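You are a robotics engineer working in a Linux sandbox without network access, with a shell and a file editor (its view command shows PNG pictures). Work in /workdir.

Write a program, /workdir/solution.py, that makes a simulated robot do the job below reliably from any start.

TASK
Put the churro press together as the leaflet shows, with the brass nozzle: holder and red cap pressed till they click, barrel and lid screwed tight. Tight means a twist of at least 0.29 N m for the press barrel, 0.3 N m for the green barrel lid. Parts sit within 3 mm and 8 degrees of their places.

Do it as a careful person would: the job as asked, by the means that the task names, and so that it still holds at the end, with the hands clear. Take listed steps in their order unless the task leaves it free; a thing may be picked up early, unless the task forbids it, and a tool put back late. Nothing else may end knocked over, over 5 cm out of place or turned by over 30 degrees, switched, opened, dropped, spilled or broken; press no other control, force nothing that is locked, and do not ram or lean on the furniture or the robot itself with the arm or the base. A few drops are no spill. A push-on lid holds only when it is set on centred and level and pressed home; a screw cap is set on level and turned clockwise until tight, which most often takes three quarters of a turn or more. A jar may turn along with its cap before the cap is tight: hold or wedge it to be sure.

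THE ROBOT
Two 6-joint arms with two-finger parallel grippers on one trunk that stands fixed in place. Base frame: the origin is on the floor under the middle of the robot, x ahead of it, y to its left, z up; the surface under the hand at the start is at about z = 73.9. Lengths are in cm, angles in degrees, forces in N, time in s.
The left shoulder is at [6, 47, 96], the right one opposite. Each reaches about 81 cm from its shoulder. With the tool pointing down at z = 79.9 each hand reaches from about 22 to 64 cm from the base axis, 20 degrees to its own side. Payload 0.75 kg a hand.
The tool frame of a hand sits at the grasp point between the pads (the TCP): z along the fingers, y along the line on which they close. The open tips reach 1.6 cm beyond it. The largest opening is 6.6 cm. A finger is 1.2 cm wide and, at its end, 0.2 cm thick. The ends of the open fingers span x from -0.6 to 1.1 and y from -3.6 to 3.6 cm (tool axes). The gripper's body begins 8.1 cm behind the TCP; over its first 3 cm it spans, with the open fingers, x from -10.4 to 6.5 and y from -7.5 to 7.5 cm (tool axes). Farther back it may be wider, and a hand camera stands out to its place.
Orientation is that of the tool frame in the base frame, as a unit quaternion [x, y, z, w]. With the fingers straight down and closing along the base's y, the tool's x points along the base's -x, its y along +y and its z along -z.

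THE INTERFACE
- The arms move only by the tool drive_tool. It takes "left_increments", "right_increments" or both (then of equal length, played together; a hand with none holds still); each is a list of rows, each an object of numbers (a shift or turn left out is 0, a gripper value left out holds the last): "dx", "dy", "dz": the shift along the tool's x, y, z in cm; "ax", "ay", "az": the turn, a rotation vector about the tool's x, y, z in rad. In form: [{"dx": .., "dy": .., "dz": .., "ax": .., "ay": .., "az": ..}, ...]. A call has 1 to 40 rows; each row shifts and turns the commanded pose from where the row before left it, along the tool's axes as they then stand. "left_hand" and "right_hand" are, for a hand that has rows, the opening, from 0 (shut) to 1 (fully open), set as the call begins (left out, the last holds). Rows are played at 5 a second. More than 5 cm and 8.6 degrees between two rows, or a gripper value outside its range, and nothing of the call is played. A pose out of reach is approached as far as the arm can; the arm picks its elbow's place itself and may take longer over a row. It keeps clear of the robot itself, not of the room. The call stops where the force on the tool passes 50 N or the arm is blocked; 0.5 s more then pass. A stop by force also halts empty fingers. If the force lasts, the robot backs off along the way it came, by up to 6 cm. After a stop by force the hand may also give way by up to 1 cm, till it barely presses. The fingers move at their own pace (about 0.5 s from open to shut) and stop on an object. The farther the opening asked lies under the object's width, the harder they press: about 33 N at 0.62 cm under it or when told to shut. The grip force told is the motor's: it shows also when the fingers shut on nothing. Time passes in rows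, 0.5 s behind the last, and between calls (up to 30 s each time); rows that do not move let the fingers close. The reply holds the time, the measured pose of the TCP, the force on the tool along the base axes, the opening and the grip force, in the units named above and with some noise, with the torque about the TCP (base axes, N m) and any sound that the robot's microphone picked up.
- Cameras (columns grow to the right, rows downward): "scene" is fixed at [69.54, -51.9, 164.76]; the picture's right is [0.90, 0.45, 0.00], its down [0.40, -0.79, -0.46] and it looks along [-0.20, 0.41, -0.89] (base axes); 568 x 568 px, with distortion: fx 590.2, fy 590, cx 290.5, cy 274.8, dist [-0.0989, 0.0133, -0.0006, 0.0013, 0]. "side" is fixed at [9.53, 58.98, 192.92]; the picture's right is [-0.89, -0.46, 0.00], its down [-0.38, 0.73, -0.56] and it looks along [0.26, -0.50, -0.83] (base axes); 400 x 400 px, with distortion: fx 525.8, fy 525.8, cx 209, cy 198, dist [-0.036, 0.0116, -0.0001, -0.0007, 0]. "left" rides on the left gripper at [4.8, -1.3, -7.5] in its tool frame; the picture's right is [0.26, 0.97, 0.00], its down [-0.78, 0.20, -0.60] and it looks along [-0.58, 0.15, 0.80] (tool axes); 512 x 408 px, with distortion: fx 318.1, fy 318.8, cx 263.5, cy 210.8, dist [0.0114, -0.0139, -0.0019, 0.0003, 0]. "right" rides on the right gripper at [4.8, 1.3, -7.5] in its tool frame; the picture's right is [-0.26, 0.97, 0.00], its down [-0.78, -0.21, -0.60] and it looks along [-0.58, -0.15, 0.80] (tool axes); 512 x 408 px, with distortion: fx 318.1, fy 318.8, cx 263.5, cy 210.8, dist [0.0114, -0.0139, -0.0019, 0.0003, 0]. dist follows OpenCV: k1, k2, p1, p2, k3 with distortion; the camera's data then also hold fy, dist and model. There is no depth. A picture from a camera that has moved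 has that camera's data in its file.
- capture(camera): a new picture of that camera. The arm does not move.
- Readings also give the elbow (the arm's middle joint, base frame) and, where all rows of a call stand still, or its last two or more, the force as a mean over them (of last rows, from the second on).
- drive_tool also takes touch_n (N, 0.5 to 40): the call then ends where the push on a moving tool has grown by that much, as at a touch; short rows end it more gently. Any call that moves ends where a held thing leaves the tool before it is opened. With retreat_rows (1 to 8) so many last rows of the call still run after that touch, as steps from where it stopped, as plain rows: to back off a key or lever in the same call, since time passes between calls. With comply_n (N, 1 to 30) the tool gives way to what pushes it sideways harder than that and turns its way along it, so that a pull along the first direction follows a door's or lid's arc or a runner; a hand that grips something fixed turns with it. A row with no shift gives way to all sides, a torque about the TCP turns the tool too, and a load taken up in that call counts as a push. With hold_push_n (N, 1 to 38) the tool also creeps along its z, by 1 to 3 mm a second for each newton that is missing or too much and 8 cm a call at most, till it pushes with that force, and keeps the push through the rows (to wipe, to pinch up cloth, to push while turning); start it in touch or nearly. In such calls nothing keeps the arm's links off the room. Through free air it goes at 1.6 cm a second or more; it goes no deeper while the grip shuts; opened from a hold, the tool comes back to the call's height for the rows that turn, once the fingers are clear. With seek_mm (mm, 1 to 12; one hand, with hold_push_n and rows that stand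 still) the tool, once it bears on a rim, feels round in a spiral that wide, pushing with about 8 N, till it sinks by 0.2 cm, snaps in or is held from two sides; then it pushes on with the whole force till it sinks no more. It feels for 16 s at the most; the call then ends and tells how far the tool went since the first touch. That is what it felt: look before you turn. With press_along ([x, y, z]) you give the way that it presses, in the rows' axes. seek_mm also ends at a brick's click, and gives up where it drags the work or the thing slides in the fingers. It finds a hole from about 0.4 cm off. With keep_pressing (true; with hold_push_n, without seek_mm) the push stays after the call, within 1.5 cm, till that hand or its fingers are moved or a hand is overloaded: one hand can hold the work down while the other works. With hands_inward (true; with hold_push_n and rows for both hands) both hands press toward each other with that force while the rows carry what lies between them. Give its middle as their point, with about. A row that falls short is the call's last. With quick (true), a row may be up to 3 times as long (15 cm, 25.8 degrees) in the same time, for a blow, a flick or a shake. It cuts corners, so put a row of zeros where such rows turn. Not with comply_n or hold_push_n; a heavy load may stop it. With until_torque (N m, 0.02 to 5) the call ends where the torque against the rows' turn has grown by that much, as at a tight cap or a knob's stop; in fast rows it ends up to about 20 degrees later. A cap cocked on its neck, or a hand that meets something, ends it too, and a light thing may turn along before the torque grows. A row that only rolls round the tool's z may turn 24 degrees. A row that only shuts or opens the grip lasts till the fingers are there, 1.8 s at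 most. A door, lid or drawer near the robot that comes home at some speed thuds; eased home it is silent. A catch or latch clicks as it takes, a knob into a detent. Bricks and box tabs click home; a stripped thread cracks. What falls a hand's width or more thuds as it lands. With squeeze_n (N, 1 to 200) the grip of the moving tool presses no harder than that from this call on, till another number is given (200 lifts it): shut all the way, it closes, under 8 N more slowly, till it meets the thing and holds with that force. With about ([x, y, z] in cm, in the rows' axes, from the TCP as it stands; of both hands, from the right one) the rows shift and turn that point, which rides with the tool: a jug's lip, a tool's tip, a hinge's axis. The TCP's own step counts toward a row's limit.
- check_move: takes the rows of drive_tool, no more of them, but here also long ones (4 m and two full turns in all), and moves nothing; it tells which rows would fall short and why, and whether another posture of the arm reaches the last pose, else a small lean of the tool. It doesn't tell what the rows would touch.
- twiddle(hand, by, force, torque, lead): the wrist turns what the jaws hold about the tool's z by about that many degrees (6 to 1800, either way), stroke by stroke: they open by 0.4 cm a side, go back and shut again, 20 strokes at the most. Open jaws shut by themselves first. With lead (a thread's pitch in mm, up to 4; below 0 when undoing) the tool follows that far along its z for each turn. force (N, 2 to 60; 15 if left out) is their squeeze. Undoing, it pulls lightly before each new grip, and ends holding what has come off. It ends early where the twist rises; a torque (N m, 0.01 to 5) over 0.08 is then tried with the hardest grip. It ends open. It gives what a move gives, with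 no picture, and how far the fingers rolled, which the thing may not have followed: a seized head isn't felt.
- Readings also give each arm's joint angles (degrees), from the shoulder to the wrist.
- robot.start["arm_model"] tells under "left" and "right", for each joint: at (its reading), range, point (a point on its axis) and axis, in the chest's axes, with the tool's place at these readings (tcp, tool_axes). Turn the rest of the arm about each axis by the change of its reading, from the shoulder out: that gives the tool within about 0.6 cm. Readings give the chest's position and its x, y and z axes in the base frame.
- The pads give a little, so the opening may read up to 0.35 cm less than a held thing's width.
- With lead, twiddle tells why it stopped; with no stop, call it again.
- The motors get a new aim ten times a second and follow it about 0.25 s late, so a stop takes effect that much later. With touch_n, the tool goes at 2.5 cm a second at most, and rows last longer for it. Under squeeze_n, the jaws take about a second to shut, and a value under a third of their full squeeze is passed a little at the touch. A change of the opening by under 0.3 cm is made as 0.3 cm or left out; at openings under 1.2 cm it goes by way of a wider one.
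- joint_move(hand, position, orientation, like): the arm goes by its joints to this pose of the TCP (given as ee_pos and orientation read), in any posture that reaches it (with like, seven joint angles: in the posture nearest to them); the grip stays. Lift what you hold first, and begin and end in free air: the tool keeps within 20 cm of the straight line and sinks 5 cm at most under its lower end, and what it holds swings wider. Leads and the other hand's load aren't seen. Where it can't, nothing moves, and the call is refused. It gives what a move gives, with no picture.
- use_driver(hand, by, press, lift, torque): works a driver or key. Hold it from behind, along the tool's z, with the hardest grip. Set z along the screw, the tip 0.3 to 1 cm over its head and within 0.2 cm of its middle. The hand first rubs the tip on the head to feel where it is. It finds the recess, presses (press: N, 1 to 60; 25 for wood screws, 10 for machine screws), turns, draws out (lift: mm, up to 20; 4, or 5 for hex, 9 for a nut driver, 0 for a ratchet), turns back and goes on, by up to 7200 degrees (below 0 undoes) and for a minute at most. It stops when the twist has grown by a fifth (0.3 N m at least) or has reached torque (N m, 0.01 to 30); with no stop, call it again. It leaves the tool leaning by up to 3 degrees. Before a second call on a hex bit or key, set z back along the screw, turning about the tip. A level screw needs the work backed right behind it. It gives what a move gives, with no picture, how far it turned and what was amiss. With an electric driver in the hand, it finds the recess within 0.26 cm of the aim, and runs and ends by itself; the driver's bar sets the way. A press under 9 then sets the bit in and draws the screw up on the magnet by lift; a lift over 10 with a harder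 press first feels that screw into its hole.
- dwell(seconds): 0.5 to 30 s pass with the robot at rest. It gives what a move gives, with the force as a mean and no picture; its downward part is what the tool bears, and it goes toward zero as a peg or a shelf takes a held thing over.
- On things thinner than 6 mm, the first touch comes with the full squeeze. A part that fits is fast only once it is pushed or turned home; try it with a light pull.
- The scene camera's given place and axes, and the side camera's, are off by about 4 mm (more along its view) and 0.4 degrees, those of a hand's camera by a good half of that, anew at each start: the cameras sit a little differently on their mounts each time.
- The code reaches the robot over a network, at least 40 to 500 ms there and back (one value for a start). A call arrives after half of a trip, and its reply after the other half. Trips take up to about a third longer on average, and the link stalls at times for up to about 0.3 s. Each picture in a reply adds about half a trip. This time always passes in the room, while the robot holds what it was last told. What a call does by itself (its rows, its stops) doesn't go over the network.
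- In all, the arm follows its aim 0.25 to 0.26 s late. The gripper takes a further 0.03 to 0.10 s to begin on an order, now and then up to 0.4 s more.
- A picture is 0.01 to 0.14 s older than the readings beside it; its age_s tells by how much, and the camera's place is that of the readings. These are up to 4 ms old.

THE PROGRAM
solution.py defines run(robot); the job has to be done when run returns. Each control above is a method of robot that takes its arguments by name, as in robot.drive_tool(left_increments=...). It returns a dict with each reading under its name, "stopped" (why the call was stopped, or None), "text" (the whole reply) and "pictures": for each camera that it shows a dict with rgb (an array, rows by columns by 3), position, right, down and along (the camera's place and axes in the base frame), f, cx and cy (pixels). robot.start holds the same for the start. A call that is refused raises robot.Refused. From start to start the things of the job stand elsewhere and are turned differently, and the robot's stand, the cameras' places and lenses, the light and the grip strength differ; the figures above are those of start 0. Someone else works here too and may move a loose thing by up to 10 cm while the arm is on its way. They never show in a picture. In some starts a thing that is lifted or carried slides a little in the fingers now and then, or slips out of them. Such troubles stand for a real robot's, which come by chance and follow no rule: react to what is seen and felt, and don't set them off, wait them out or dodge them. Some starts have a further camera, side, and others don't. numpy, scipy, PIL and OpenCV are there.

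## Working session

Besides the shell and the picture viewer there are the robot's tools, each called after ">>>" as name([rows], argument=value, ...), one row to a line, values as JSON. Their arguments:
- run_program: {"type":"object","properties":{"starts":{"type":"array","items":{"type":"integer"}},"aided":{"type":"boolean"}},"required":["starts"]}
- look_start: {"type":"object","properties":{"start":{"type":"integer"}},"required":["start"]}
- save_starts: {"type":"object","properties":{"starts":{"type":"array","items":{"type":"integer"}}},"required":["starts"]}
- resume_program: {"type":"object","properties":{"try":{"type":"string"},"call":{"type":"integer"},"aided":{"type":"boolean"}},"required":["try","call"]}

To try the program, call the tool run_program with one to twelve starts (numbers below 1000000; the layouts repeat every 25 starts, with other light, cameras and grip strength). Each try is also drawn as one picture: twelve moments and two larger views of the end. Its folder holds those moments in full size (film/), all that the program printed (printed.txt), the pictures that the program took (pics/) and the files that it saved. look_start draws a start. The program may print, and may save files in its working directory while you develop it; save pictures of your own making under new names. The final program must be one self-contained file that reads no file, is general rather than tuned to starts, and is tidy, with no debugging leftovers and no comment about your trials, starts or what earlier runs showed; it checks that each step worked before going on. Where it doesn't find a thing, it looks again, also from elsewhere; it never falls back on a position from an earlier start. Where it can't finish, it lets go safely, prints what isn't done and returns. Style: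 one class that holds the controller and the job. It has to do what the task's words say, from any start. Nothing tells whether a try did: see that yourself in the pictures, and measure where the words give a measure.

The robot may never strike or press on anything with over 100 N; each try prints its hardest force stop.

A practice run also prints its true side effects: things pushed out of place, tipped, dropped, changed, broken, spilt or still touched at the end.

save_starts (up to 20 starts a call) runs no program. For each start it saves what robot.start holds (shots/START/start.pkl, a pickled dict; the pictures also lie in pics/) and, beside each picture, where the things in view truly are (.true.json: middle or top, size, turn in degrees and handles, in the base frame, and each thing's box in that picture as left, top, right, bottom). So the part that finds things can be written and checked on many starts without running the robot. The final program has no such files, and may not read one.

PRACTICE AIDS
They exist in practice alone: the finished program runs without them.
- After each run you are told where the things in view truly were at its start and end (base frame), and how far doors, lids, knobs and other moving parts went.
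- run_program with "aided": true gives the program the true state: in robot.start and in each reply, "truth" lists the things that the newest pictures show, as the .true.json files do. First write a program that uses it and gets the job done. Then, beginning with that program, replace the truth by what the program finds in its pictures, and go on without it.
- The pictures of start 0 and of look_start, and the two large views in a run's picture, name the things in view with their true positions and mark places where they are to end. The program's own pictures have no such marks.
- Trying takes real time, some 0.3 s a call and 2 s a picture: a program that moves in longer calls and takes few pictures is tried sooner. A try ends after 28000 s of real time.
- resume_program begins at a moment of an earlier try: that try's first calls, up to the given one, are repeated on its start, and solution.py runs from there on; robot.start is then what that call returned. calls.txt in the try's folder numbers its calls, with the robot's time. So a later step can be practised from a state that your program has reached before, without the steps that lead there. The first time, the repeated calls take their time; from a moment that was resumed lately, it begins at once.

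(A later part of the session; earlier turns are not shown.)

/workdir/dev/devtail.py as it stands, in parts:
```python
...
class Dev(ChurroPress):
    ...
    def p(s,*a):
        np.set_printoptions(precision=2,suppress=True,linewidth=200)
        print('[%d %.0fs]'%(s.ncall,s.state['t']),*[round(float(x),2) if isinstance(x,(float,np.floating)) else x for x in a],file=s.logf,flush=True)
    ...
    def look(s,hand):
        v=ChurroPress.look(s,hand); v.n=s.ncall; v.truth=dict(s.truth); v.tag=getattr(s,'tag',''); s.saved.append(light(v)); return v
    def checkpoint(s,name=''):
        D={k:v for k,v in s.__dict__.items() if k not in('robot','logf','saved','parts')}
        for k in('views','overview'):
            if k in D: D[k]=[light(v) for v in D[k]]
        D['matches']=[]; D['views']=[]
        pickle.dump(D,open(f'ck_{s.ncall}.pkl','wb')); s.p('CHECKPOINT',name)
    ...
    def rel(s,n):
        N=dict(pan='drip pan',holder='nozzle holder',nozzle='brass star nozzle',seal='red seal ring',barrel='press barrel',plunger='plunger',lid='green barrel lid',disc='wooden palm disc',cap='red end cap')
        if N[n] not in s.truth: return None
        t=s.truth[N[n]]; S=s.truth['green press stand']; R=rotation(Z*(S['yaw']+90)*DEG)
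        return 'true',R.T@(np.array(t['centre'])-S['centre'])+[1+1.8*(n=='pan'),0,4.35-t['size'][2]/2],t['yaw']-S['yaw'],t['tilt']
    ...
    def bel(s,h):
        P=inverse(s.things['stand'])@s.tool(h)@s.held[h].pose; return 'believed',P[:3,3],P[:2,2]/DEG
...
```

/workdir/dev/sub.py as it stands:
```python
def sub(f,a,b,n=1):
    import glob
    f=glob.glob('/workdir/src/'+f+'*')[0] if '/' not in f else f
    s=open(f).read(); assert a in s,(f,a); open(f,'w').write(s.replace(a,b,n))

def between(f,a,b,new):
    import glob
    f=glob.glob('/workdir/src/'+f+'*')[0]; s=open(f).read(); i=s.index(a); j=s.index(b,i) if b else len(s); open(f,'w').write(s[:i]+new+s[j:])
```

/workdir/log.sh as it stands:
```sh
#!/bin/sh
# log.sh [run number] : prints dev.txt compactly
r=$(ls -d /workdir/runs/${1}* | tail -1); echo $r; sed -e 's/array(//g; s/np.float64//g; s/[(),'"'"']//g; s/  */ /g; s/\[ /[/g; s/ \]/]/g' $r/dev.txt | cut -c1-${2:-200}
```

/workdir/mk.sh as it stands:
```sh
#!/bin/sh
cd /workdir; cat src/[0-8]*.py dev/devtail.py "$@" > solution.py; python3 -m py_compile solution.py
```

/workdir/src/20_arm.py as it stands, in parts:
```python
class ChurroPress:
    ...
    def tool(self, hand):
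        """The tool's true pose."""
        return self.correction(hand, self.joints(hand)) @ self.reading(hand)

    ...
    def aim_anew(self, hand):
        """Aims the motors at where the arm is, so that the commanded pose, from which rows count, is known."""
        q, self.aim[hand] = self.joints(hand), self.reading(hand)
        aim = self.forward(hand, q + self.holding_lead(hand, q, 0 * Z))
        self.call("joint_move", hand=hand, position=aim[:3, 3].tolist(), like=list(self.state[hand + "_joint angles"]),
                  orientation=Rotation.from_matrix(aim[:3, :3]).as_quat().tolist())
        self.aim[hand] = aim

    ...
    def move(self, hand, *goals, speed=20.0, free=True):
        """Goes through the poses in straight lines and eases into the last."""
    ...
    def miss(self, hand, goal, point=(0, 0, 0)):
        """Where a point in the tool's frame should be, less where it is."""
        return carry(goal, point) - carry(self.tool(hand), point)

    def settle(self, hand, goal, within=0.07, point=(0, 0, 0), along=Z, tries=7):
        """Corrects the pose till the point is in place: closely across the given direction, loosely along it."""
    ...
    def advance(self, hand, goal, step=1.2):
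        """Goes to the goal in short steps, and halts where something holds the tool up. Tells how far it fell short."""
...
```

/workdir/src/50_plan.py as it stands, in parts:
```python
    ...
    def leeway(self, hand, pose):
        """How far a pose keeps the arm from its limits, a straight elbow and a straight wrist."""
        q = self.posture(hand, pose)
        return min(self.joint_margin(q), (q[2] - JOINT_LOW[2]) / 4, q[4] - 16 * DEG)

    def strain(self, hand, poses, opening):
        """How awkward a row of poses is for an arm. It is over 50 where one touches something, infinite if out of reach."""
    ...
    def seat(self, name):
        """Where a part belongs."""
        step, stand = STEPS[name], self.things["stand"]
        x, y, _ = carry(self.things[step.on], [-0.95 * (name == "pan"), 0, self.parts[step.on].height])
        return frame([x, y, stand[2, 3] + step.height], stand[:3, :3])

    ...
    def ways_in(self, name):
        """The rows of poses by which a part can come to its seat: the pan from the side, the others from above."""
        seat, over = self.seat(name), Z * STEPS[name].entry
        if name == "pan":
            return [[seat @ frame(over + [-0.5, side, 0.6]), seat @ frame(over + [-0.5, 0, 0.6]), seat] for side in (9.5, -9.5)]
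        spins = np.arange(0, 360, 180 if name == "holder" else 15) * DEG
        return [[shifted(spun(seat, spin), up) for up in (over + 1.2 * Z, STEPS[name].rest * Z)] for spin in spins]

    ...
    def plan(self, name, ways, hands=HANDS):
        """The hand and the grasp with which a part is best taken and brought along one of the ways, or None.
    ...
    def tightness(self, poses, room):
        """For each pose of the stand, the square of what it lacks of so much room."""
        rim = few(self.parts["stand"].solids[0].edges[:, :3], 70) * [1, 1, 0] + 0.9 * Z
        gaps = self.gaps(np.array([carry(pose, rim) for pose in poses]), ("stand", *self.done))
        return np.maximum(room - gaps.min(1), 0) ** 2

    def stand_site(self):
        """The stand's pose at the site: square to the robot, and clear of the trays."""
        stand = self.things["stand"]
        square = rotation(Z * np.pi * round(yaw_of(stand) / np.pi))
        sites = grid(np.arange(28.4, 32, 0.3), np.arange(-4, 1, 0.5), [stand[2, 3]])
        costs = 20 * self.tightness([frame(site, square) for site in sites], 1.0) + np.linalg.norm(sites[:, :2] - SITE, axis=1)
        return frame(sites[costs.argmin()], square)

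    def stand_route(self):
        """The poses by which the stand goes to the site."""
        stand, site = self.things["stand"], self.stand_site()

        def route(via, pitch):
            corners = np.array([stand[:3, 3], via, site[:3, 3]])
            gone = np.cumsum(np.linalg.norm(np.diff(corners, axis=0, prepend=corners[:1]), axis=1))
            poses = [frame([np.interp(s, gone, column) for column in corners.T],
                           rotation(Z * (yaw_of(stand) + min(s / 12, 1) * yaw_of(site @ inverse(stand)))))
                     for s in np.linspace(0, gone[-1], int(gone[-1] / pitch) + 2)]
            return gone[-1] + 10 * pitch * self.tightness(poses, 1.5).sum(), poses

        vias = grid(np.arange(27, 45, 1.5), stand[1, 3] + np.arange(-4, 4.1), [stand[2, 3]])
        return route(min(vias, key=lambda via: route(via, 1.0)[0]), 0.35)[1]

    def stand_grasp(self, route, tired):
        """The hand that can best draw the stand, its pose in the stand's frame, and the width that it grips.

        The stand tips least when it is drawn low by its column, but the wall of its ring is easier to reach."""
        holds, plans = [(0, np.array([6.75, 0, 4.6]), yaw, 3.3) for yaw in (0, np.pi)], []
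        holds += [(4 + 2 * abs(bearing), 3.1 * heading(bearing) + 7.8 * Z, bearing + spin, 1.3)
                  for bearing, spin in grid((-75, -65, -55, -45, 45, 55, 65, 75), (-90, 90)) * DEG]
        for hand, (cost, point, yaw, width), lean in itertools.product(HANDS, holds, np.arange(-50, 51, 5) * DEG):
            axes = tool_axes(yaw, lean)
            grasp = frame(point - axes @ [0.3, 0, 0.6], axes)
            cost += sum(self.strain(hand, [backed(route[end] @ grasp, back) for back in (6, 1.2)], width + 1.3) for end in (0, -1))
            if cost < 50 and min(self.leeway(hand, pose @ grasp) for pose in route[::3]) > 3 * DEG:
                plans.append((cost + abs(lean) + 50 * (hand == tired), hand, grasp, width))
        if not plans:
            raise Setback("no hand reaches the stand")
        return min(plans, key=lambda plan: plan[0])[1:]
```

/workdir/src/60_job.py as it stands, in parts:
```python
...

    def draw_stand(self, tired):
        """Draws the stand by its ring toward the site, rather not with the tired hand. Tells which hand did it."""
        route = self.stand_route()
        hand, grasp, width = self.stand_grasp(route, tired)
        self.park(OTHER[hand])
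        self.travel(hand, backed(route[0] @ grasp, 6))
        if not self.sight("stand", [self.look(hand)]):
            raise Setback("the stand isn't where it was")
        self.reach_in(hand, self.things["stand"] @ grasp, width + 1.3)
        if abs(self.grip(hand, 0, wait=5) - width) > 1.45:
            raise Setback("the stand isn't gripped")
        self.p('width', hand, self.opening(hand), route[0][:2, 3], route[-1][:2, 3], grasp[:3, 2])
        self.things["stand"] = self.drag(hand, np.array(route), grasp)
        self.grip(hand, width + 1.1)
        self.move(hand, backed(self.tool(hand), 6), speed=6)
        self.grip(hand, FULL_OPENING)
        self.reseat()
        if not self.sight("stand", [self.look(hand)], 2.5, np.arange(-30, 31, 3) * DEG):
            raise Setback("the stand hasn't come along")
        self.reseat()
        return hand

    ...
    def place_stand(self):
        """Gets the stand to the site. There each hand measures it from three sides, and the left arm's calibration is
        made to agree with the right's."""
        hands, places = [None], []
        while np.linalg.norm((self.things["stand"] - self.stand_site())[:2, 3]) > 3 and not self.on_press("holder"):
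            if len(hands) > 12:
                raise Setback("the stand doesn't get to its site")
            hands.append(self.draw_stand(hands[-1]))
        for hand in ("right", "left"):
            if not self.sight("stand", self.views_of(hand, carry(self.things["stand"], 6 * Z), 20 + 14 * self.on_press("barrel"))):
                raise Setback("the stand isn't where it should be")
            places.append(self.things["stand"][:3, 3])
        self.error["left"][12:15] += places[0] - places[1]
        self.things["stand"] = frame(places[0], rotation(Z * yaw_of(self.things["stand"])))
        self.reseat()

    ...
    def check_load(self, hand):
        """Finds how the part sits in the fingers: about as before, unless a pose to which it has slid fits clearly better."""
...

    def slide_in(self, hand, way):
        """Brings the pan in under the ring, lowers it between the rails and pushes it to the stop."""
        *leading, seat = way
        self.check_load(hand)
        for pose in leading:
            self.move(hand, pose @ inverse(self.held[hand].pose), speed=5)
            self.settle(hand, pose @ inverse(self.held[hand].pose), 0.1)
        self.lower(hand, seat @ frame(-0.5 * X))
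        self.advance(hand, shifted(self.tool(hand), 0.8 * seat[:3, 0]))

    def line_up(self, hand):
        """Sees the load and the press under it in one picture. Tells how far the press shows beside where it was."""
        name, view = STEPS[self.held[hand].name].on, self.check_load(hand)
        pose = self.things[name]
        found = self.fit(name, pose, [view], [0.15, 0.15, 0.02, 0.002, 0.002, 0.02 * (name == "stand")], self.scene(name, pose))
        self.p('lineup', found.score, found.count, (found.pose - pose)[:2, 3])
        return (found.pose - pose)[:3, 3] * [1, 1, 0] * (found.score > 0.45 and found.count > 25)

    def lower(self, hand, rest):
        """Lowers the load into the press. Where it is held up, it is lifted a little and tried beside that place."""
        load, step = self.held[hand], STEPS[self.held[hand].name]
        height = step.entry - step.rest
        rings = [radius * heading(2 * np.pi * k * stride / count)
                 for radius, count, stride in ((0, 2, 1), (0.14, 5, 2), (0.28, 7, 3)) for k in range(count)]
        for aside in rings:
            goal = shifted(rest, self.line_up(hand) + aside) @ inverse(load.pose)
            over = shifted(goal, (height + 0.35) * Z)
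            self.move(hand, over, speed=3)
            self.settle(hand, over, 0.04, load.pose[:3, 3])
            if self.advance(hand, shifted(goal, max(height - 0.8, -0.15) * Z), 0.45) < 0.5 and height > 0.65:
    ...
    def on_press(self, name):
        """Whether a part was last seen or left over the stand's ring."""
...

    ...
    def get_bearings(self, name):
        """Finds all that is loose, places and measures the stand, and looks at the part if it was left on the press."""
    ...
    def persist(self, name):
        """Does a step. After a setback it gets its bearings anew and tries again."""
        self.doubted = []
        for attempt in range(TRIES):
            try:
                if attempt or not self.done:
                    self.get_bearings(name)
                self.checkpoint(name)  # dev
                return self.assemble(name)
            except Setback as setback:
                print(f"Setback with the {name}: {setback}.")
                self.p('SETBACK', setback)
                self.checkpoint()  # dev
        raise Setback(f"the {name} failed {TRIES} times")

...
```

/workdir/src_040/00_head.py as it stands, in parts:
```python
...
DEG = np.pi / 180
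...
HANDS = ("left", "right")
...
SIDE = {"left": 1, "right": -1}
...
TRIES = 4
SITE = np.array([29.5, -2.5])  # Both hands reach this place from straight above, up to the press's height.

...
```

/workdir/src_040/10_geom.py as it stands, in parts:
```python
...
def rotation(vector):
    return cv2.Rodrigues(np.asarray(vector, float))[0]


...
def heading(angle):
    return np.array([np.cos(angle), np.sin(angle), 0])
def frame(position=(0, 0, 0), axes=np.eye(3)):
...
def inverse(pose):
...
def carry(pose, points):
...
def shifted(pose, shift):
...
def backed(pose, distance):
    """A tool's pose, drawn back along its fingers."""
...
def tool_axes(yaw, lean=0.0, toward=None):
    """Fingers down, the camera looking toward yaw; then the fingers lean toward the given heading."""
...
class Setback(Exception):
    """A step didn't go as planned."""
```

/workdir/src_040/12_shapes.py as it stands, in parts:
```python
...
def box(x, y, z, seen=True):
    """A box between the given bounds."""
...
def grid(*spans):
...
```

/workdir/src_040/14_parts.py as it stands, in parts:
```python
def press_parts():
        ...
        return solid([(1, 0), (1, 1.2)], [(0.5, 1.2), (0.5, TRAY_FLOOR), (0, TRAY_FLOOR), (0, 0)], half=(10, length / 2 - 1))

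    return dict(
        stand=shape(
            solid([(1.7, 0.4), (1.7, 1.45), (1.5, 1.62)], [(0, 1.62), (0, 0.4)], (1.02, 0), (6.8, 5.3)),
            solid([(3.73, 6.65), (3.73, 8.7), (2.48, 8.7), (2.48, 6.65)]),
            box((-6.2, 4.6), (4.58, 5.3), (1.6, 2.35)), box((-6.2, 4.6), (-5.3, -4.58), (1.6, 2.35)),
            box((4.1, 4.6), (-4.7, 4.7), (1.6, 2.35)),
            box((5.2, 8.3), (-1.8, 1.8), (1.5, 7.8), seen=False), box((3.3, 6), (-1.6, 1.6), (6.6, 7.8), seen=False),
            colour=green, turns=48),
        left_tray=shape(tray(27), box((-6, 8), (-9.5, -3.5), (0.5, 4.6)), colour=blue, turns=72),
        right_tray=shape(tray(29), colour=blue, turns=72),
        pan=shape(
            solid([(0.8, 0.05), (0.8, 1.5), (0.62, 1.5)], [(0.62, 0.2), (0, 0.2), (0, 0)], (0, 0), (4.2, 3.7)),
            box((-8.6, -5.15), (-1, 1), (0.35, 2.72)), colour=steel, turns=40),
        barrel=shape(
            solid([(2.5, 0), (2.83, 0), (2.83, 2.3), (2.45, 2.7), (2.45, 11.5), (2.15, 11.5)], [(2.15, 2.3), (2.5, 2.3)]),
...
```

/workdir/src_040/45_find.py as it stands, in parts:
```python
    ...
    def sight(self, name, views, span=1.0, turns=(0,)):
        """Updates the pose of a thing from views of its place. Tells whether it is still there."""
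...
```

>>> resume_program(try="043_start68", call=42, aided=true)

```text
start 68: the program ran to its end; ended at 165 s after 49 calls; force stops 0; side effects: cp stand is still touched; picture: runs/044_start68/film.png
truly, at the start (base frame, cm): green press stand middle [45.2, -0.8, 79.0], turned 97.0 degrees; drip pan middle [52.9, 30.1, 76.7], turned -86.0 degrees; brass star nozzle middle [43.8, 14.9, 77.6], turned -170.0 degrees; red seal ring middle [44.8, 24.4, 75.7], turned -86.0 degrees; plunger middle [63.6, -24.4, 82.1], turned 133.0 degrees; wooden palm disc middle [57.5, -37.3, 76.1], turned 119.0 degrees; nozzle holder middle [50.7, -19.0, 77.0], turned 8.0 degrees; press barrel middle [60.4, -16.4, 81.0], turned -85.0 degrees; green barrel lid middle [50.2, -26.2, 76.3], turned -85.0 degrees; red end cap middle [44.2, -36.0, 75.5], turned -111.0 degrees; plain steel nozzle middle [49.2, 16.5, 77.8], turned -86.0 degrees; nozzle tray middle [51.7, 23.2, 77.0], turned -86.0 degrees; plunger tray middle [55.7, -26.3, 75.3], turned -85.0 degrees
truly, at the end (base frame, cm): green press stand middle [37.7, -3.9, 79.0], turned 101.0 degrees; drip pan middle [52.9, 30.1, 76.7], turned -86.0 degrees; brass star nozzle middle [43.8, 14.9, 77.6], turned -170.0 degrees; red seal ring middle [44.8, 24.4, 75.7], turned -86.0 degrees; plunger middle [63.6, -24.4, 82.1], turned 133.0 degrees; wooden palm disc middle [57.5, -37.3, 76.1], turned 119.0 degrees; nozzle holder middle [50.7, -19.0, 77.0], turned 8.0 degrees; press barrel middle [60.4, -16.4, 81.0], turned -85.0 degrees; green barrel lid middle [50.2, -26.2, 76.3], turned -85.0 degrees; red end cap middle [44.2, -36.0, 75.5], turned -111.0 degrees; plain steel nozzle middle [49.2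, 16.5, 77.8], turned -86.0 degrees; plunger tray middle [55.7, -26.3, 75.3], turned -85.0 degrees; nozzle tray middle [51.7, 23.2, 77.0], turned -86.0 degrees
Traceback (most recent call last):
  File "solution.py", line 1611, in run
    try: experiment(d)
         ~~~~~~~~~~^^^
  File "solution.py", line 1622, in experiment
    h=d.draw_stand(h); d.checkpoint('drawn')
  File "solution.py", line 1159, in draw_stand
    self.reach_in(hand, self.things["stand"] @ grasp, width + 1.3)
    ~~~~~~~~~~~~~^^^^^^^^^^^^^^^^^^^^^^^^^^^^^^^^^^^^^^^^^^^^^^^^^
  File "solution.py", line 1148, in reach_in
    raise Setback("something is in the fingers' way")
<run_path>.Setback: something is in the fingers' way
```

```bash
cd /workdir && ./log.sh 044 150 | grep -v " find "
```

```text
/workdir/runs/044_start68
[44 96s] sight stand 0.62 0.39 0.6 [-0.02 0.01 0.02] off [0.36 -0.01 0.01] tilt 0 0
[54 109s] width right 3.97 [46.59 -0.69] [29.6 -2.5] [-0.17 0. -0.98]
[55 110s] drag 0 [40.06 -1.57 80.] -0.0 97.0 0 e 4.0 0.04 lag 2.76 [28. -3. -2.] 0.07 4.0
[56 110s] drag 0 [40.05 -1.57 80.01] -0.05 97.0 0 e 6.58 0.01 lag 3.38 [28. -6. -2.] 0.22 4.0
[57 111s] drag 0 [39.99 -1.62 80.03] -0.05 98.0 0 e 9.25 0.06 lag 4.0 [32. -6. -5.] 0.3 4.0
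[58 112s] drag 0 [39.85 -1.71 80.04] -0.1 98.0 0 e 11.75 0.15 lag 4.64 [32. -9. -6.] 0.59 4.0
[59 113s] drag 1 [39.72 -1.77 80.03] -0.18 98.0 0 e 14.02 0.13 lag 5.28 [31. -10. -5.] 1.13 4.0
[60 114s] drag 1 [39.39 -1.92 80.03] -0.23 99.0 0 e 16.33 0.33 lag 5.88 [31. -12. -4.] 1.61 4.0
[61 115s] drag 2 [38.92 -2.06 80.04] -0.37 99.0 0 e 18.04 0.48 lag 5.92 [30. -13. -4.] 1.0 4.0
[62 115s] drag 3 [38.34 -2.27 80.01] -0.49 98.0 0 e 19.29 0.59 lag 5.78 [28. -13. -3.] -0.05 4.03
[63 116s] drag 5 [37.68 -2.5 80.03] -0.68 98.0 0 e 20.21 0.69 lag 5.64 [31. -12. -4.] -0.8 4.06
[64 117s] drag 7 [36.94 -2.81 80.01] -0.88 98.0 0 e 20.83 0.78 lag 5.57 [28. -13. -3.] -1.29 4.06
[65 118s] drag 9 [36.29 -3.05 79.99] -1.16 98.0 0 e 21.2 0.69 lag 5.57 [30. -14. -3.] -1.54 4.1
[66 119s] drag 11 [35.55 -3.33 80.] -1.37 97.0 0 e 21.83 0.78 lag 5.46 [29. -13. -3.] -2.05 4.13
[67 120s] drag 13 [34.78 -3.62 79.98] -1.62 97.0 0 e 22.19 0.82 lag 5.4 [24. -14. -5.] -2.33 4.1
[68 121s] drag 15 [34.06 -3.9 79.99] -1.89 97.0 0 e 22.43 0.76 lag 5.4 [31. -13. -4.] -2.48 4.13
[69 122s] drag 18 [33.31 -4.18 80.] -2.12 97.0 0 e 22.85 0.79 lag 5.34 [28. -14. -4.] -2.89 4.16
[70 122s] drag 20 [32.41 -4.48 79.98] -2.38 98.0 0 e 23.19 0.95 lag 5.17 [29. -13. -2.] -3.16 4.13
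[71 123s] drag 22 [31.55 -4.76 80.03] -2.65 99.0 0 e 23.04 0.9 lag 5.16 [28. -13. -1.] -2.96 4.13
[72 124s] drag 25 [30.77 -5.02 80.03] -2.89 100.0 0 e 23.05 0.81 lag 5.2 [29. -13. -2.] -2.98 4.06
[73 125s] >> drive_tool {} [stopped in row 1 right hand: the held thing left the tool; the commanded pose is now the measured one]
[78 132s] sight stand 0.67 0.41 0.66 [1.95 1.19 -0.06] off [0.59 0.07 -0.07] tilt 0 0
[78 132s] CHECKPOINT drawn
[81 145s] sight stand 0.59 0.26 0.37 [-0.14 -0.05 -0.02] off [0.45 0.02 -0.09] tilt 0 0
[91 165s] Traceback most recent call last:
 File "solution.py" line 1611 in run
 try: experimentd
 ~~~~~~~~~~^^^
 File "solution.py" line 1622 in experiment
 h=d.draw_standh; d.checkpointdrawn
 File "solution.py" line 1159 in draw_stand
 self.reach_inhand self.things["stand"] @ grasp width + 1.3
 ~~~~~~~~~~~~~^^^^^^^^^^^^^^^^^^^^^^^^^^^^^^^^^^^^^^^^^^^^^^^^^
 File "solution.py" line 1148 in reach_in
 raise Setback"something is in the fingers way"
<run_path>.Setback: something is in the fingers way
```

```bash
cd /workdir && python3 - <<'E'
exec(open('/workdir/dev/sub.py').read())
sub('14','box((5.2, 8.3), (-1.8, 1.8), (1.5, 7.8), seen=False)','box((5.2, 8.3), (-1.95, 1.95), (1.5, 7.8), seen=False)')
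between('50','    def stand_site(','    def stand_route(','''    def column_first(self):
        """Whether the stand has its column, and not its open side, toward the robot."""
        return bool(self.things["stand"][0, 0] < 0)

    def stand_site(self):
        """The stand's pose at the site: square to the robot, and clear of the trays."""
        places = grid(np.arange(-1.2, 2.5, 0.3), np.arange(-1.5, 3.5, 0.5), [0])
        site = frame([*SITE, self.things["stand"][2, 3]], rotation(Z * np.pi * self.column_first())) @ frame(-X)
        costs = 20 * self.tightness([shifted(site, place) for place in places], 1.0) + np.linalg.norm(places, axis=1)
        return shifted(site, places[costs.argmin()])

''')
sub('00','SITE = np.array([29.5, -2.5])  # Both hands reach this place from straight above, up to the press\'s height.',
 'SITE = (30.6, -2.5)  # With the stand\'s middle here, both hands reach the press from straight above.')
sub('50','''        """The poses by which the stand goes to the site."""''','''        """The poses by which the stand goes to the site. Till the pan is in, they end where a hand has room for that."""''')
sub('50','''        return route(min(vias, key=lambda via: route(via, 1.0)[0]), 0.35)[1]
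''','''        poses = route(min(vias, key=lambda via: route(via, 1.0)[0]), 0.35)[1]
        return list(itertools.takewhile(lambda pose: "pan" in self.done or carry(pose, -8 * X)[0] > 25, poses))
''')
between('50','    def stand_grasp(',None,'''    def stand_grasp(self, route, tired):
        """The hand that can best draw the stand, its pose in the stand's frame, and the width that it grips.

        That is the wall of the ring or else, since the stand easily tips toward its column, the column's foot."""
        holds, plans = [(0, np.array([6.4, 0, 5]), yaw, 3.9) for yaw in (0, np.pi)], []
        if not self.column_first():
            holds = [(2 * abs(bearing), 3.1 * heading(bearing) + 7.8 * Z, bearing + spin, 1.3)
                     for bearing, spin in grid((-75, -65, -55, -45, 45, 55, 65, 75), (-90, 90)) * DEG]
        for hand, (cost, point, yaw, width), lean in itertools.product(HANDS, holds, np.arange(-50, 51, 5) * DEG):
            axes = tool_axes(yaw, lean)
            grasp = frame(point - axes @ [0.3, 0, 0.6], axes)
            cost += sum(self.strain(hand, [backed(route[end] @ grasp, back) for back in (6, 1.2)], width + 1.3) for end in (0, -1))
            if cost < 50 and min(self.leeway(hand, pose @ grasp) for pose in route[::3]) > 3 * DEG:
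                plans.append((cost + abs(lean) + 50 * (hand == tired), hand, grasp, width))
        if not plans:
            raise Setback("no hand reaches the stand")
        return min(plans, key=lambda plan: plan[0])[1:]
''')
sub('60','- width) > 1.45:','- width) > 0.45:')
sub('60','''    def draw_stand(self, tired):
        """Draws the stand by its ring toward the site, rather not with the tired hand. Tells which hand did it."""
        route = self.stand_route()
''','''    def draw_stand(self, route, tired):
        """Draws the stand along the route, rather not with the tired hand. Tells which hand did it.

        The fingers creep on the column, so they draw it only a short way at a time."""
        route = route[:20] if self.column_first() else route
''')
between('60','        hands, places = [None], []','        for hand in ("right", "left"):\n            if not self.sight("stand"','''        hand, places = None, []
        for strokes in itertools.count():
            route = self.stand_route()
            if self.on_press("holder") or np.linalg.norm((route[-1] - route[0])[:3, 3] if route else 0) < 1.5 + 0.25 * strokes:
                break
            if strokes == 12:
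                raise Setback("the stand doesn't get to its site")
            hand = self.draw_stand(route, hand)
''')
sub('60','''                    self.get_bearings(name)
''','''                    self.get_bearings(name)
                elif name == "holder":
                    self.place_stand()
''')
between('60','    def slide_in(','    def line_up(','''    def slide_in(self, hand, way):
        """Brings the pan in under the ring and pushes it to the stop. It only just fits between the rails, so first
        its far edge is lowered and laid against a rail, then the near one."""
        *leading, seat = way
        far = -SIDE[hand] * np.sign(seat[1, 1])
        self.check_load(hand)
        grasp = inverse(self.held[hand].pose)

        def edge_at(beyond, over, roll):
            edge = frame([-0.8, far * (4.5 + beyond), over], rotation(-X * far * roll * DEG))
            return seat @ edge @ frame(-4.5 * far * Y) @ grasp

        for pose in leading:
            self.move(hand, pose @ grasp, speed=5)
            self.settle(hand, pose @ grasp, 0.15)
        for play in (0.35, 0.55, 0.75):
            self.move(hand, edge_at(-0.1 - play, 1.1, 6), speed=3)
            self.settle(hand, edge_at(-0.1 - play, 1.1, 6), 0.07, self.held[hand].pose[:3, 3])
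            for place in ((-0.1 - play, 0.25, 6), (play, 0.25, 6), (play, 0.1, 0), (0, -0.15, 0)):
                self.move(hand, edge_at(*place), speed=1.5, free=False)
                self.look(hand)  # dev
                self.p('pan', place, *self.bel(hand), self.rel('pan'))
            if self.miss(hand, edge_at(0, 0, 0))[2] > -0.28:
                self.advance(hand, shifted(self.tool(hand), 1.15 * seat[:3, 0]), 0.7)
                return
            self.move(hand, edge_at(0, 1.2, 0), speed=3)
        raise Setback("the pan doesn't go in")

''')
sub('50','''[[seat @ frame(over + [-0.5, side, 0.6]), seat @ frame(over + [-0.5, 0, 0.6]), seat]''','''[[seat @ frame(over + [-0.8, side, 0.6]), seat @ frame(over + [-0.8, 0, 0.6]), seat]''')
E
cat > dev/x_c.py <<'E'
def experiment(d):
    for h in HANDS: d.aim_anew(h)
    d.persist('pan'); d.done.append('pan'); d.checkpoint('pan done')
    d.place_stand(); d.p('pan after', d.rel('pan'), d.things['stand'][:3,3]); d.checkpoint('placed')
E
./mk.sh dev/x_c.py; sed -n 1,30p dev/plantest.py
```

```text
exec(open('/workdir/dev/off.py').read())
import time,os
for run in sys.argv[1:]:
    d,V=loadviews('runs/'+run,False); V=V[:18]; d.verbose=0; t0=time.time(); o=[]
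    if os.path.exists(f'ck/t_{run}.pkl'): d.things=pickle.load(open(f'ck/t_{run}.pkl','rb'))
    else:
        for v in V: d.develop(v)
        d.survey=lambda:V; d.find_again=lambda n,p:o.append('MISSING '+n)
        def note(*a):
            m=sorted([x[0]*x[1] for x in a[2:-1]])
            if m[-1]<.17 or len(m)>1 and m[0]>.55*m[1]: o.append(f'{a[1]}{np.array(a[2:-1]).ravel()}')
        d.p=note; d.find_things([n for n,p in d.parts.items() if p.colour]); T=V[-1].truth; pickle.dump(d.things,open(f'ck/t_{run}.pkl','wb'))
        for n in NAMES:
            if NAMES[n] in T and n in d.things and np.linalg.norm((carry(d.things[n],d.parts[n].middle)-T[NAMES[n]]['centre'])[:2])>1.5: o.append('WRONG '+n)
        o.append('%ds'%(time.time()-t0))
    r=d.stand_route(); d.things['stand']=r[-1]; t0=time.time()
    for n in STEPS:
        p=d.plan(n,d.ways_in(n))
        if not p: A=d.ways_aside(n); p=A and d.plan(n,A); o.append('aside%d'%len(A))
        if not p or p.cost>2.5: o.append('%s %s%d %.1f'%(n,p.hand[0],np.arccos(-p.grasp[2,2])/DEG+.5,p.cost) if p else n+' NONE')
        d.things[n]=d.seat(n)
    print(run,*o,'%ds'%(time.time()-t0),flush=True)
```

>>> run_program(starts=[68,67,16,60,53], aided=true)

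```text
start 68: the program ran to its end; ended at 980 s after 494 calls; force stops 1, the hardest at 50 N; side effects: cp pan is still touched; picture: runs/045_start68/film.png
truly, at the start (base frame, cm): green press stand middle [45.2, -0.8, 79.0], turned 97.0 degrees; drip pan middle [52.9, 30.1, 76.7], turned -86.0 degrees; brass star nozzle middle [43.8, 14.9, 77.6], turned -170.0 degrees; red seal ring middle [44.8, 24.4, 75.7], turned -86.0 degrees; plunger middle [63.6, -24.4, 82.1], turned 133.0 degrees; wooden palm disc middle [57.5, -37.3, 76.1], turned 119.0 degrees; nozzle holder middle [50.7, -19.0, 77.0], turned 8.0 degrees; press barrel middle [60.4, -16.4, 81.0], turned -85.0 degrees; green barrel lid middle [50.2, -26.2, 76.3], turned -85.0 degrees; red end cap middle [44.2, -36.0, 75.5], turned -111.0 degrees; plain steel nozzle middle [49.2, 16.5, 77.8], turned -86.0 degrees; nozzle tray middle [51.7, 23.2, 77.0], turned -86.0 degrees; plunger tray middle [55.7, -26.3, 75.3], turned -85.0 degrees
truly, at the end (base frame, cm): green press stand middle [31.0, -3.0, 79.0], turned 96.0 degrees; drip pan middle [35.8, -2.7, 78.9], turned 97.0 degrees; brass star nozzle middle [43.8, 14.9, 77.6], turned -170.0 degrees; red seal ring middle [44.8, 24.4, 75.7], turned -86.0 degrees; plunger middle [63.6, -24.4, 82.1], turned 133.0 degrees; wooden palm disc middle [57.5, -37.3, 76.1], turned 119.0 degrees; nozzle holder middle [50.7, -19.0, 77.0], turned 8.0 degrees; press barrel middle [60.4, -16.4, 81.0], turned -85.0 degrees; green barrel lid middle [50.2, -26.2, 76.3], turned -85.0 degrees; red end cap middle [44.2, -36.0, 75.5], turned -111.0 degrees; plain steel nozzle middle [49.2, 16.5, 77.8], turned -86.0 degrees; nozzle tray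 middle [51.7, 23.2, 77.0], turned -86.0 degrees; plunger tray middle [55.7, -26.3, 75.3], turned -85.0 degrees; churro press leaflet middle [80.8, 8.2, 87.9], turned -87.0 degrees
Setback with the pan: the left arm can't reach [41.3 -2.4 79.5].
Setback with the pan: the left arm can't reach [40.2 -2.7 79.6].
Setback with the pan: the left arm can't reach [40.3 -2.7 79.6].
Setback with the pan: the left arm can't reach [40.1 -2.7 79.6].
Traceback (most recent call last):
  File "solution.py", line 1641, in run
    try: experiment(d)
         ~~~~~~~~~~^^^
  File "solution.py", line 1649, in experiment
    d.persist('pan'); d.done.append('pan'); d.checkpoint('pan done')
    ~~~~~~~~~^^^^^^^
  File "solution.py", line 1553, in persist
    raise Setback(f"the {name} failed {TRIES} times")
<run_path>.Setback: the pan failed 4 times

start 67: the program ran to its end; ended at 319 s after 181 calls; force stops 0; side effects: none; picture: runs/045_start67/film.png
truly, at the start (base frame, cm): green press stand middle [48.7, 6.1, 79.0], turned -84.0 degrees; drip pan middle [49.6, 37.4, 76.7], turned -91.0 degrees; brass star nozzle middle [54.0, 18.8, 77.6], turned -155.0 degrees; red seal ring middle [41.0, 32.4, 75.7], turned -91.0 degrees; plunger middle [56.0, -18.1, 82.1], turned -79.0 degrees; wooden palm disc middle [56.4, -26.3, 76.1], turned -31.0 degrees; nozzle holder middle [45.1, -9.8, 77.0], turned 89.0 degrees; press barrel middle [56.3, -11.2, 77.9], turned -140.0 degrees; green barrel lid middle [45.6, -20.0, 76.3], turned -79.0 degrees; red end cap middle [39.7, -26.4, 75.5], turned 89.0 degrees; plain steel nozzle middle [44.7, 24.2, 77.8], turned -91.0 degrees; nozzle tray middle [47.8, 30.6, 77.0], turned -91.0 degrees; plunger tray middle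 [51.1, -19.4, 75.3], turned -79.0 degrees
truly, at the end (base frame, cm): green press stand middle [29.3, -0.8, 79.0], turned -88.0 degrees; drip pan middle [25.4, -0.9, 77.7], turned -90.0 degrees; brass star nozzle middle [54.0, 18.8, 77.6], turned -155.0 degrees; red seal ring middle [41.0, 32.4, 75.7], turned -91.0 degrees; plunger middle [56.0, -18.1, 82.1], turned -79.0 degrees; wooden palm disc middle [56.4, -26.3, 76.1], turned -31.0 degrees; nozzle holder middle [45.1, -9.8, 77.0], turned 89.0 degrees; press barrel middle [56.3, -11.2, 77.9], turned -140.0 degrees; green barrel lid middle [45.6, -20.0, 76.3], turned -79.0 degrees; red end cap middle [39.7, -26.4, 75.5], turned 89.0 degrees; plunger tray middle [51.1, -19.4, 75.3], turned -79.0 degrees; plain steel nozzle middle [44.7, 24.2, 77.8], turned -91.0 degrees; nozzle tray middle [47.8, 30.6, 77.0], turned -91.0 degrees

start 16: the program ran to its end; ended at 685 s after 305 calls; force stops 0; side effects: none; picture: runs/045_start16/film.png
truly, at the start (base frame, cm): green press stand middle [56.4, -1.5, 77.5], turned -85.0 degrees; drip pan middle [57.9, 30.3, 75.1], turned -90.0 degrees; brass star nozzle middle [60.0, 22.4, 76.1], turned -89.0 degrees; red seal ring middle [49.4, 25.2, 74.2], turned -90.0 degrees; plunger middle [64.0, -24.5, 80.6], turned -125.0 degrees; wooden palm disc middle [62.5, -32.1, 74.5], turned -104.0 degrees; nozzle holder middle [50.8, -17.1, 75.4], turned -91.0 degrees; press barrel middle [61.8, -17.2, 79.5], turned -91.0 degrees; green barrel lid middle [52.1, -26.7, 74.8], turned -125.0 degrees; red end cap middle [46.7, -33.8, 74.5], turned 109.0 degrees; plain steel nozzle middle [53.3, 17.0, 76.3], turned -90.0 degrees; nozzle tray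 middle [56.3, 23.5, 75.4], turned -90.0 degrees; plunger tray middle [56.2, -26.7, 73.7], turned -91.0 degrees
truly, at the end (base frame, cm): green press stand middle [37.4, -4.3, 77.5], turned -94.0 degrees; drip pan middle [57.9, 30.3, 75.1], turned -90.0 degrees; brass star nozzle middle [60.0, 22.4, 76.1], turned -89.0 degrees; red seal ring middle [49.4, 25.2, 74.2], turned -90.0 degrees; plunger middle [64.0, -24.5, 80.6], turned -125.0 degrees; wooden palm disc middle [62.5, -32.1, 74.5], turned -104.0 degrees; nozzle holder middle [50.8, -17.1, 75.4], turned -91.0 degrees; press barrel middle [61.8, -17.2, 79.5], turned -91.0 degrees; green barrel lid middle [52.1, -26.7, 74.8], turned -125.0 degrees; red end cap middle [46.7, -33.8, 74.5], turned 109.0 degrees; plain steel nozzle middle [53.3, 17.0, 76.3], turned -90.0 degrees; plunger tray middle [56.2, -26.7, 73.7], turned -91.0 degrees; nozzle tray middle [56.3, 23.5, 75.4], turned -90.0 degrees
Setback with the pan: no hand reaches the stand.
Setback with the pan: no hand reaches the stand.
Setback with the pan: no hand reaches the stand.
Setback with the pan: no hand reaches the stand.
Traceback (most recent call last):
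  File "solution.py", line 1641, in run
    try: experiment(d)
         ~~~~~~~~~~^^^
  File "solution.py", line 1649, in experiment
    d.persist('pan'); d.done.append('pan'); d.checkpoint('pan done')
    ~~~~~~~~~^^^^^^^
  File "solution.py", line 1553, in persist
    raise Setback(f"the {name} failed {TRIES} times")
<run_path>.Setback: the pan failed 4 times

start 60: the program ran to its end; ended at 465 s after 211 calls; force stops 0; side effects: none; picture: runs/045_start60/film.png
truly, at the start (base frame, cm): green press stand middle [51.3, 0.9, 79.1], turned -85.0 degrees; drip pan middle [53.0, 31.7, 76.8], turned -98.0 degrees; brass star nozzle middle [40.1, 20.0, 77.7], turned -78.0 degrees; red seal ring middle [43.9, 27.9, 75.8], turned -98.0 degrees; plunger middle [55.9, -25.8, 82.2], turned 46.0 degrees; wooden palm disc middle [50.3, -34.0, 76.2], turned 165.0 degrees; nozzle holder middle [44.9, -12.7, 77.1], turned 64.0 degrees; press barrel middle [53.4, -15.7, 78.1], turned -48.0 degrees; green barrel lid middle [44.0, -23.0, 76.4], turned -97.0 degrees; red end cap middle [40.5, -29.9, 76.2], turned 129.0 degrees; plunger tray middle [49.4, -24.2, 75.4], turned -97.0 degrees; plain steel nozzle middle [46.4, 19.3, 77.9], turned -98.0 degrees; nozzle tray middle [50.4, 25.3, 77.1], turned -98.0 degrees
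truly, at the end (base frame, cm): green press stand middle [30.8, -2.6, 79.1], turned -87.0 degrees; drip pan middle [26.9, -2.8, 77.8], turned -88.0 degrees; brass star nozzle middle [40.1, 20.0, 77.7], turned -78.0 degrees; red seal ring middle [43.9, 27.9, 75.8], turned -98.0 degrees; plunger middle [55.9, -25.8, 82.2], turned 46.0 degrees; wooden palm disc middle [50.3, -34.0, 76.2], turned 165.0 degrees; nozzle holder middle [44.9, -12.7, 77.1], turned 64.0 degrees; press barrel middle [53.4, -15.7, 78.1], turned -48.0 degrees; green barrel lid middle [44.0, -23.0, 76.4], turned -97.0 degrees; red end cap middle [40.5, -29.9, 76.2], turned 129.0 degrees; plain steel nozzle middle [46.4, 19.3, 77.9], turned -98.0 degrees; plunger tray middle [49.4, -24.2, 75.4], turned -97.0 degrees; nozzle tray middle [50.4, 25.3, 77.1], turned -98.0 degrees; red napkin middle [55.7, -52.9, 77.3], its own corners [[47.7, -46.2, 74.9], [47.9, -56.6, 74.9], [55.0, -62.5, 72.6], [67.1, -46.0, 74.9]], 29% lying open
truly, parts that move: front door knob turns from 0 (shut) to 55 (open) degrees: -0 at the start, -0 to -0 on the way, -0 at the end
Setback with the pan: the stand isn't where it was.

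start 53: the program ran to its end; ended at 995 s after 418 calls; force stops 0; side effects: cp pan is still touched; picture: runs/045_start53/film.png
truly, at the start (base frame, cm): green press stand middle [55.1, -0.7, 78.6], turned 78.0 degrees; drip pan middle [56.9, 30.0, 76.3], turned -93.0 degrees; brass star nozzle middle [59.7, 16.5, 77.4], turned -93.0 degrees; red seal ring middle [48.2, 25.2, 75.3], turned -93.0 degrees; plunger middle [57.6, -22.3, 81.7], turned 91.0 degrees; wooden palm disc middle [55.3, -35.6, 75.7], turned 62.0 degrees; nozzle holder middle [45.1, -15.8, 76.6], turned -111.0 degrees; press barrel middle [57.9, -15.1, 77.8], turned -32.0 degrees; green barrel lid middle [47.1, -28.2, 75.9], turned 4.0 degrees; red end cap middle [39.1, -30.2, 75.1], turned -124.0 degrees; plain steel nozzle middle [51.7, 16.9, 77.4], turned -93.0 degrees; plunger tray middle [52.8, -26.2, 74.9], turned -92.0 degrees; nozzle tray middle [55.0, 23.2, 76.6], turned -93.0 degrees
truly, at the end (base frame, cm): green press stand middle [30.1, -2.3, 78.6], turned 90.0 degrees; drip pan middle [29.8, 21.3, 78.6], turned -161.0 degrees; brass star nozzle middle [59.7, 16.5, 77.4], turned -93.0 degrees; red seal ring middle [48.2, 25.2, 75.3], turned -93.0 degrees; plunger middle [57.6, -22.3, 81.7], turned 91.0 degrees; wooden palm disc middle [55.3, -35.6, 75.7], turned 62.0 degrees; nozzle holder middle [45.1, -15.8, 76.6], turned -111.0 degrees; press barrel middle [57.9, -15.1, 77.8], turned -32.0 degrees; green barrel lid middle [47.1, -28.2, 75.9], turned 4.0 degrees; red end cap middle [39.1, -30.2, 75.1], turned -124.0 degrees; plain steel nozzle middle [51.7, 16.9, 77.4], turned -93.0 degrees; nozzle tray middle [55.0, 23.2, 76.6], turned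 -93.0 degrees; plunger tray middle [52.8, -26.2, 74.9], turned -92.0 degrees; white washing tub middle [65.5, 47.8, 76.8], turned -93.0 degrees; small teal t-shirt middle [65.7, 48.5, 78.1], its own corners (two of the hem, then the upper outer ends) [[59.1, 48.7, 74.8], [63.8, 48.8, 74.8], [68.6, 39.5, 75.5], [61.1, 53.8, 74.8]], the middle of its top edge [74.7, 45.9, 74.8], 18% lying open
Setback with the pan: the stand isn't where it was.
Setback with the pan: the left arm can't reach [39.  -2.1 80.1].
Setback with the pan: the left hand can't bring the pan there.
Setback with the pan: the left hand can't bring the pan there.
Traceback (most recent call last):
  File "solution.py", line 1641, in run
    try: experiment(d)
         ~~~~~~~~~~^^^
  File "solution.py", line 1649, in experiment
    d.persist('pan'); d.done.append('pan'); d.checkpoint('pan done')
    ~~~~~~~~~^^^^^^^
  File "solution.py", line 1553, in persist
    raise Setback(f"the {name} failed {TRIES} times")
<run_path>.Setback: the pan failed 4 times
```

```bash
cd /workdir && cat > brief.sh <<'E'
#!/bin/sh
# brief.sh RUN [width]: log without find/place/sight lines, drags summarised
./log.sh $1 ${2:-170} | awk '$3=="drag"{n++; for(i=1;i<=NF;i++) if($i=="e"){e=$(i+1); t=$(i-1); y=$(i-2); if(e>me)me=e; if(t>mt)mt=t; se+=e}; pos=$5" "$6; next} {if(n){printf "   drag %d steps mean e %.0f max %.0f tilt %d yaw %d to %s\n",n,se/n,me,mt,y,pos; n=0;me=0;mt=0;se=0}} $3=="find"||$3=="CHECKPOINT"&&$4==""{next} ($3=="place"||$3=="sight")&&$5>0.5{next} {print}'
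E
chmod +x brief.sh; for s in 67 60 16; do ./brief.sh 045_start$s | head -40; done
```

```text
/workdir/runs/045_start67
[60 142s] width left 1.29 [47.97 5.45] [33.08 1.83] [0.06 -0.06 -1.]
   drag 19 steps mean e 10 max 11 tilt 0 yaw -92 to [35.58 3.9
[99 196s] CHECKPOINT pan
[104 202s] TAKE pan left 0.0 3.9 0.49
[113 214s] width 2.12 32.7 [0.13 -0.08 0.01]
[115 216s] load pan 0.56 0.58 [-0.05 -0.02 0.] [0.1 -0.36 0.03] off [0.55 -0.47 0.3] tilt 0 0
[118 221s] load pan 0.5 0.56 [-0.04 0.01 0.14] [0.29 -0.26 -0.47] off [0.37 -0.47 0.11] tilt 0 1
[124 230s] pan -0.44999999999999996 0.25 6 believed [-1.74 0.5 2.34] [0.03 -6.19] true [-1.71 0.34 2.45] 0.0 6
[126 232s] pan 0.35 0.25 6 believed [-1.69 -0.03 2.31] [0.23 -6.53] true [-1.7 -0.16 2.45] 0.0 6
[128 234s] pan 0.35 0.1 0 believed [-1.68 -0.05 1.67] [0.01 -0.46] true [-1.7 -0.06 1.75] 0.0 1
[130 234s] pan 0 -0.15 0 believed [-1.74 0.05 1.59] [-0.04 0.1] true [-1.7 0.04 1.75] -1.0 1
[143 258s] inspect pan 3 0.65 0.63 [-0.05 -0.01 0.13] [0.16 -0.33] true [-1. 0.07 1.65] -1.0 0
[143 258s] CHECKPOINT pan done
[155 280s] width right 1.23 [32.85 1.94] [28.4 -1.] [0.06 0.06 -1.]
   drag 7 steps mean e 7 max 9 tilt 0 yaw -88 to [30.94 -3.29
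[181 319s] pan after true [-1.1 0.04 1.65] -2.0 0 [28.56 -1.3 74.75]
[181 319s] CHECKPOINT placed
/workdir/runs/045_start60
[46 134s] sight stand 0.1 0.03 0.19 [0.98 -0.43 -0.02] off [6.83 -1.14 -0.12] tilt 0 0
[46 134s] SETBACK the stand isnt where it was
[98 275s] width left 1.31 [41.91 1.8] [33.07 -0.18] [0.06 -0.06 -1.]
   drag 11 steps mean e 8 max 9 tilt 0 yaw -91 to [35.86 2.11
[129 327s] CHECKPOINT pan
[134 334s] TAKE pan left 0.0 3.9 0.51
[143 347s] width 2.12 33.2 [-0.02 -0.03 0.03]
[145 349s] load pan 0.54 0.58 [-0.04 0.01 0.03] [-0.21 0.21 -0.14] off [-0.23 0.18 0.04] tilt 0 0
[148 355s] load pan 0.51 0.56 [-0.08 0.03 0.08] [-0.01 -0.85 -0.59] off [-0.12 -0.03 -0.03] tilt 1 0
[157 368s] pan -0.44999999999999996 0.25 6 believed [-1.77 0.43 2.37] [0.02 -5.97] true [-1.8 0.22 2.35] -1.0 6
[159 370s] pan 0.35 0.25 6 believed [-1.77 -0.04 2.34] [0.25 -6.78] true [-1.9 -0.28 2.35] 0.0 6
[161 372s] pan 0.35 0.1 0 believed [-1.51 -0.07 1.68] [-0.27 -0.36] true [-1.6 -0.08 1.75] 0.0 1
[163 374s] pan 0 -0.15 0 believed [-1.53 -0.01 1.75] [-0.2 0.33] true [-1.6 -0.08 1.75] 0.0 1
[177 402s] inspect pan 3 0.55 0.6 [0.07 -0.03 0.25] [-0.17 -0.52] true [-1. -0.17 1.65] 0.0 0
[177 402s] CHECKPOINT pan done
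[186 422s] width right 1.27 [33.14 0.16] [29.6 -2.5] [0.18 0.18 -0.97]
   drag 6 steps mean e 6 max 7 tilt 0 yaw -86 to [32.06 -4.78
[211 464s] pan after true [-1.11 0. 1.65] -1.0 0 [29.69 -2.75 74.74]
[211 464s] CHECKPOINT placed
/workdir/runs/045_start16
[53 148s] width right 1.42 [55.66 -1.31] [33.08 -2.36] [0.35 0.24 -0.91]
   drag 9 steps mean e 13 max 20 tilt 0 yaw -98 to [55.11 -6.02
[79 189s] width left 1.5 [53.95 -3.14] [33.08 -2.66] [0.45 -0.21 -0.87]
   drag 9 steps mean e 12 max 19 tilt 0 yaw -95 to [53.06 1.13
[104 228s] width right 1.34 [51.91 -1.8] [33.08 -2.32] [0.24 0.24 -0.94]
   drag 11 steps mean e 14 max 20 tilt 0 yaw -93 to [49.65 -5.93
[131 270s] width left 1.3 [47.97 -3.38] [33.06 -2.72] [0.24 -0.24 -0.94]
   drag 14 steps mean e 16 max 22 tilt 0 yaw -89 to [45. 2.94
[161 316s] width right 1.27 [43.52 0.29] [33.33 -1.75] [0.12 0.12 -0.98]
   drag 17 steps mean e 17 max 24 tilt 0 yaw -94 to [38.1 -6.56
[184 340s] SETBACK no hand reaches the stand
[225 439s] SETBACK no hand reaches the stand
[265 562s] SETBACK no hand reaches the stand
[305 685s] SETBACK no hand reaches the stand
[305 685s] Traceback most recent call last:
 File "solution.py" line 1641 in run
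 try: experimentd
 ~~~~~~~~~~^^^
 File "solution.py" line 1649 in experiment
 d.persistpan; d.done.appendpan; d.checkpointpan done
 ~~~~~~~~~^^^^^^^
 File "solution.py" line 1553 in persist
 raise Setbackf"the {name} failed {TRIES} times"
<run_path>.Setback: the pan failed 4 times
```

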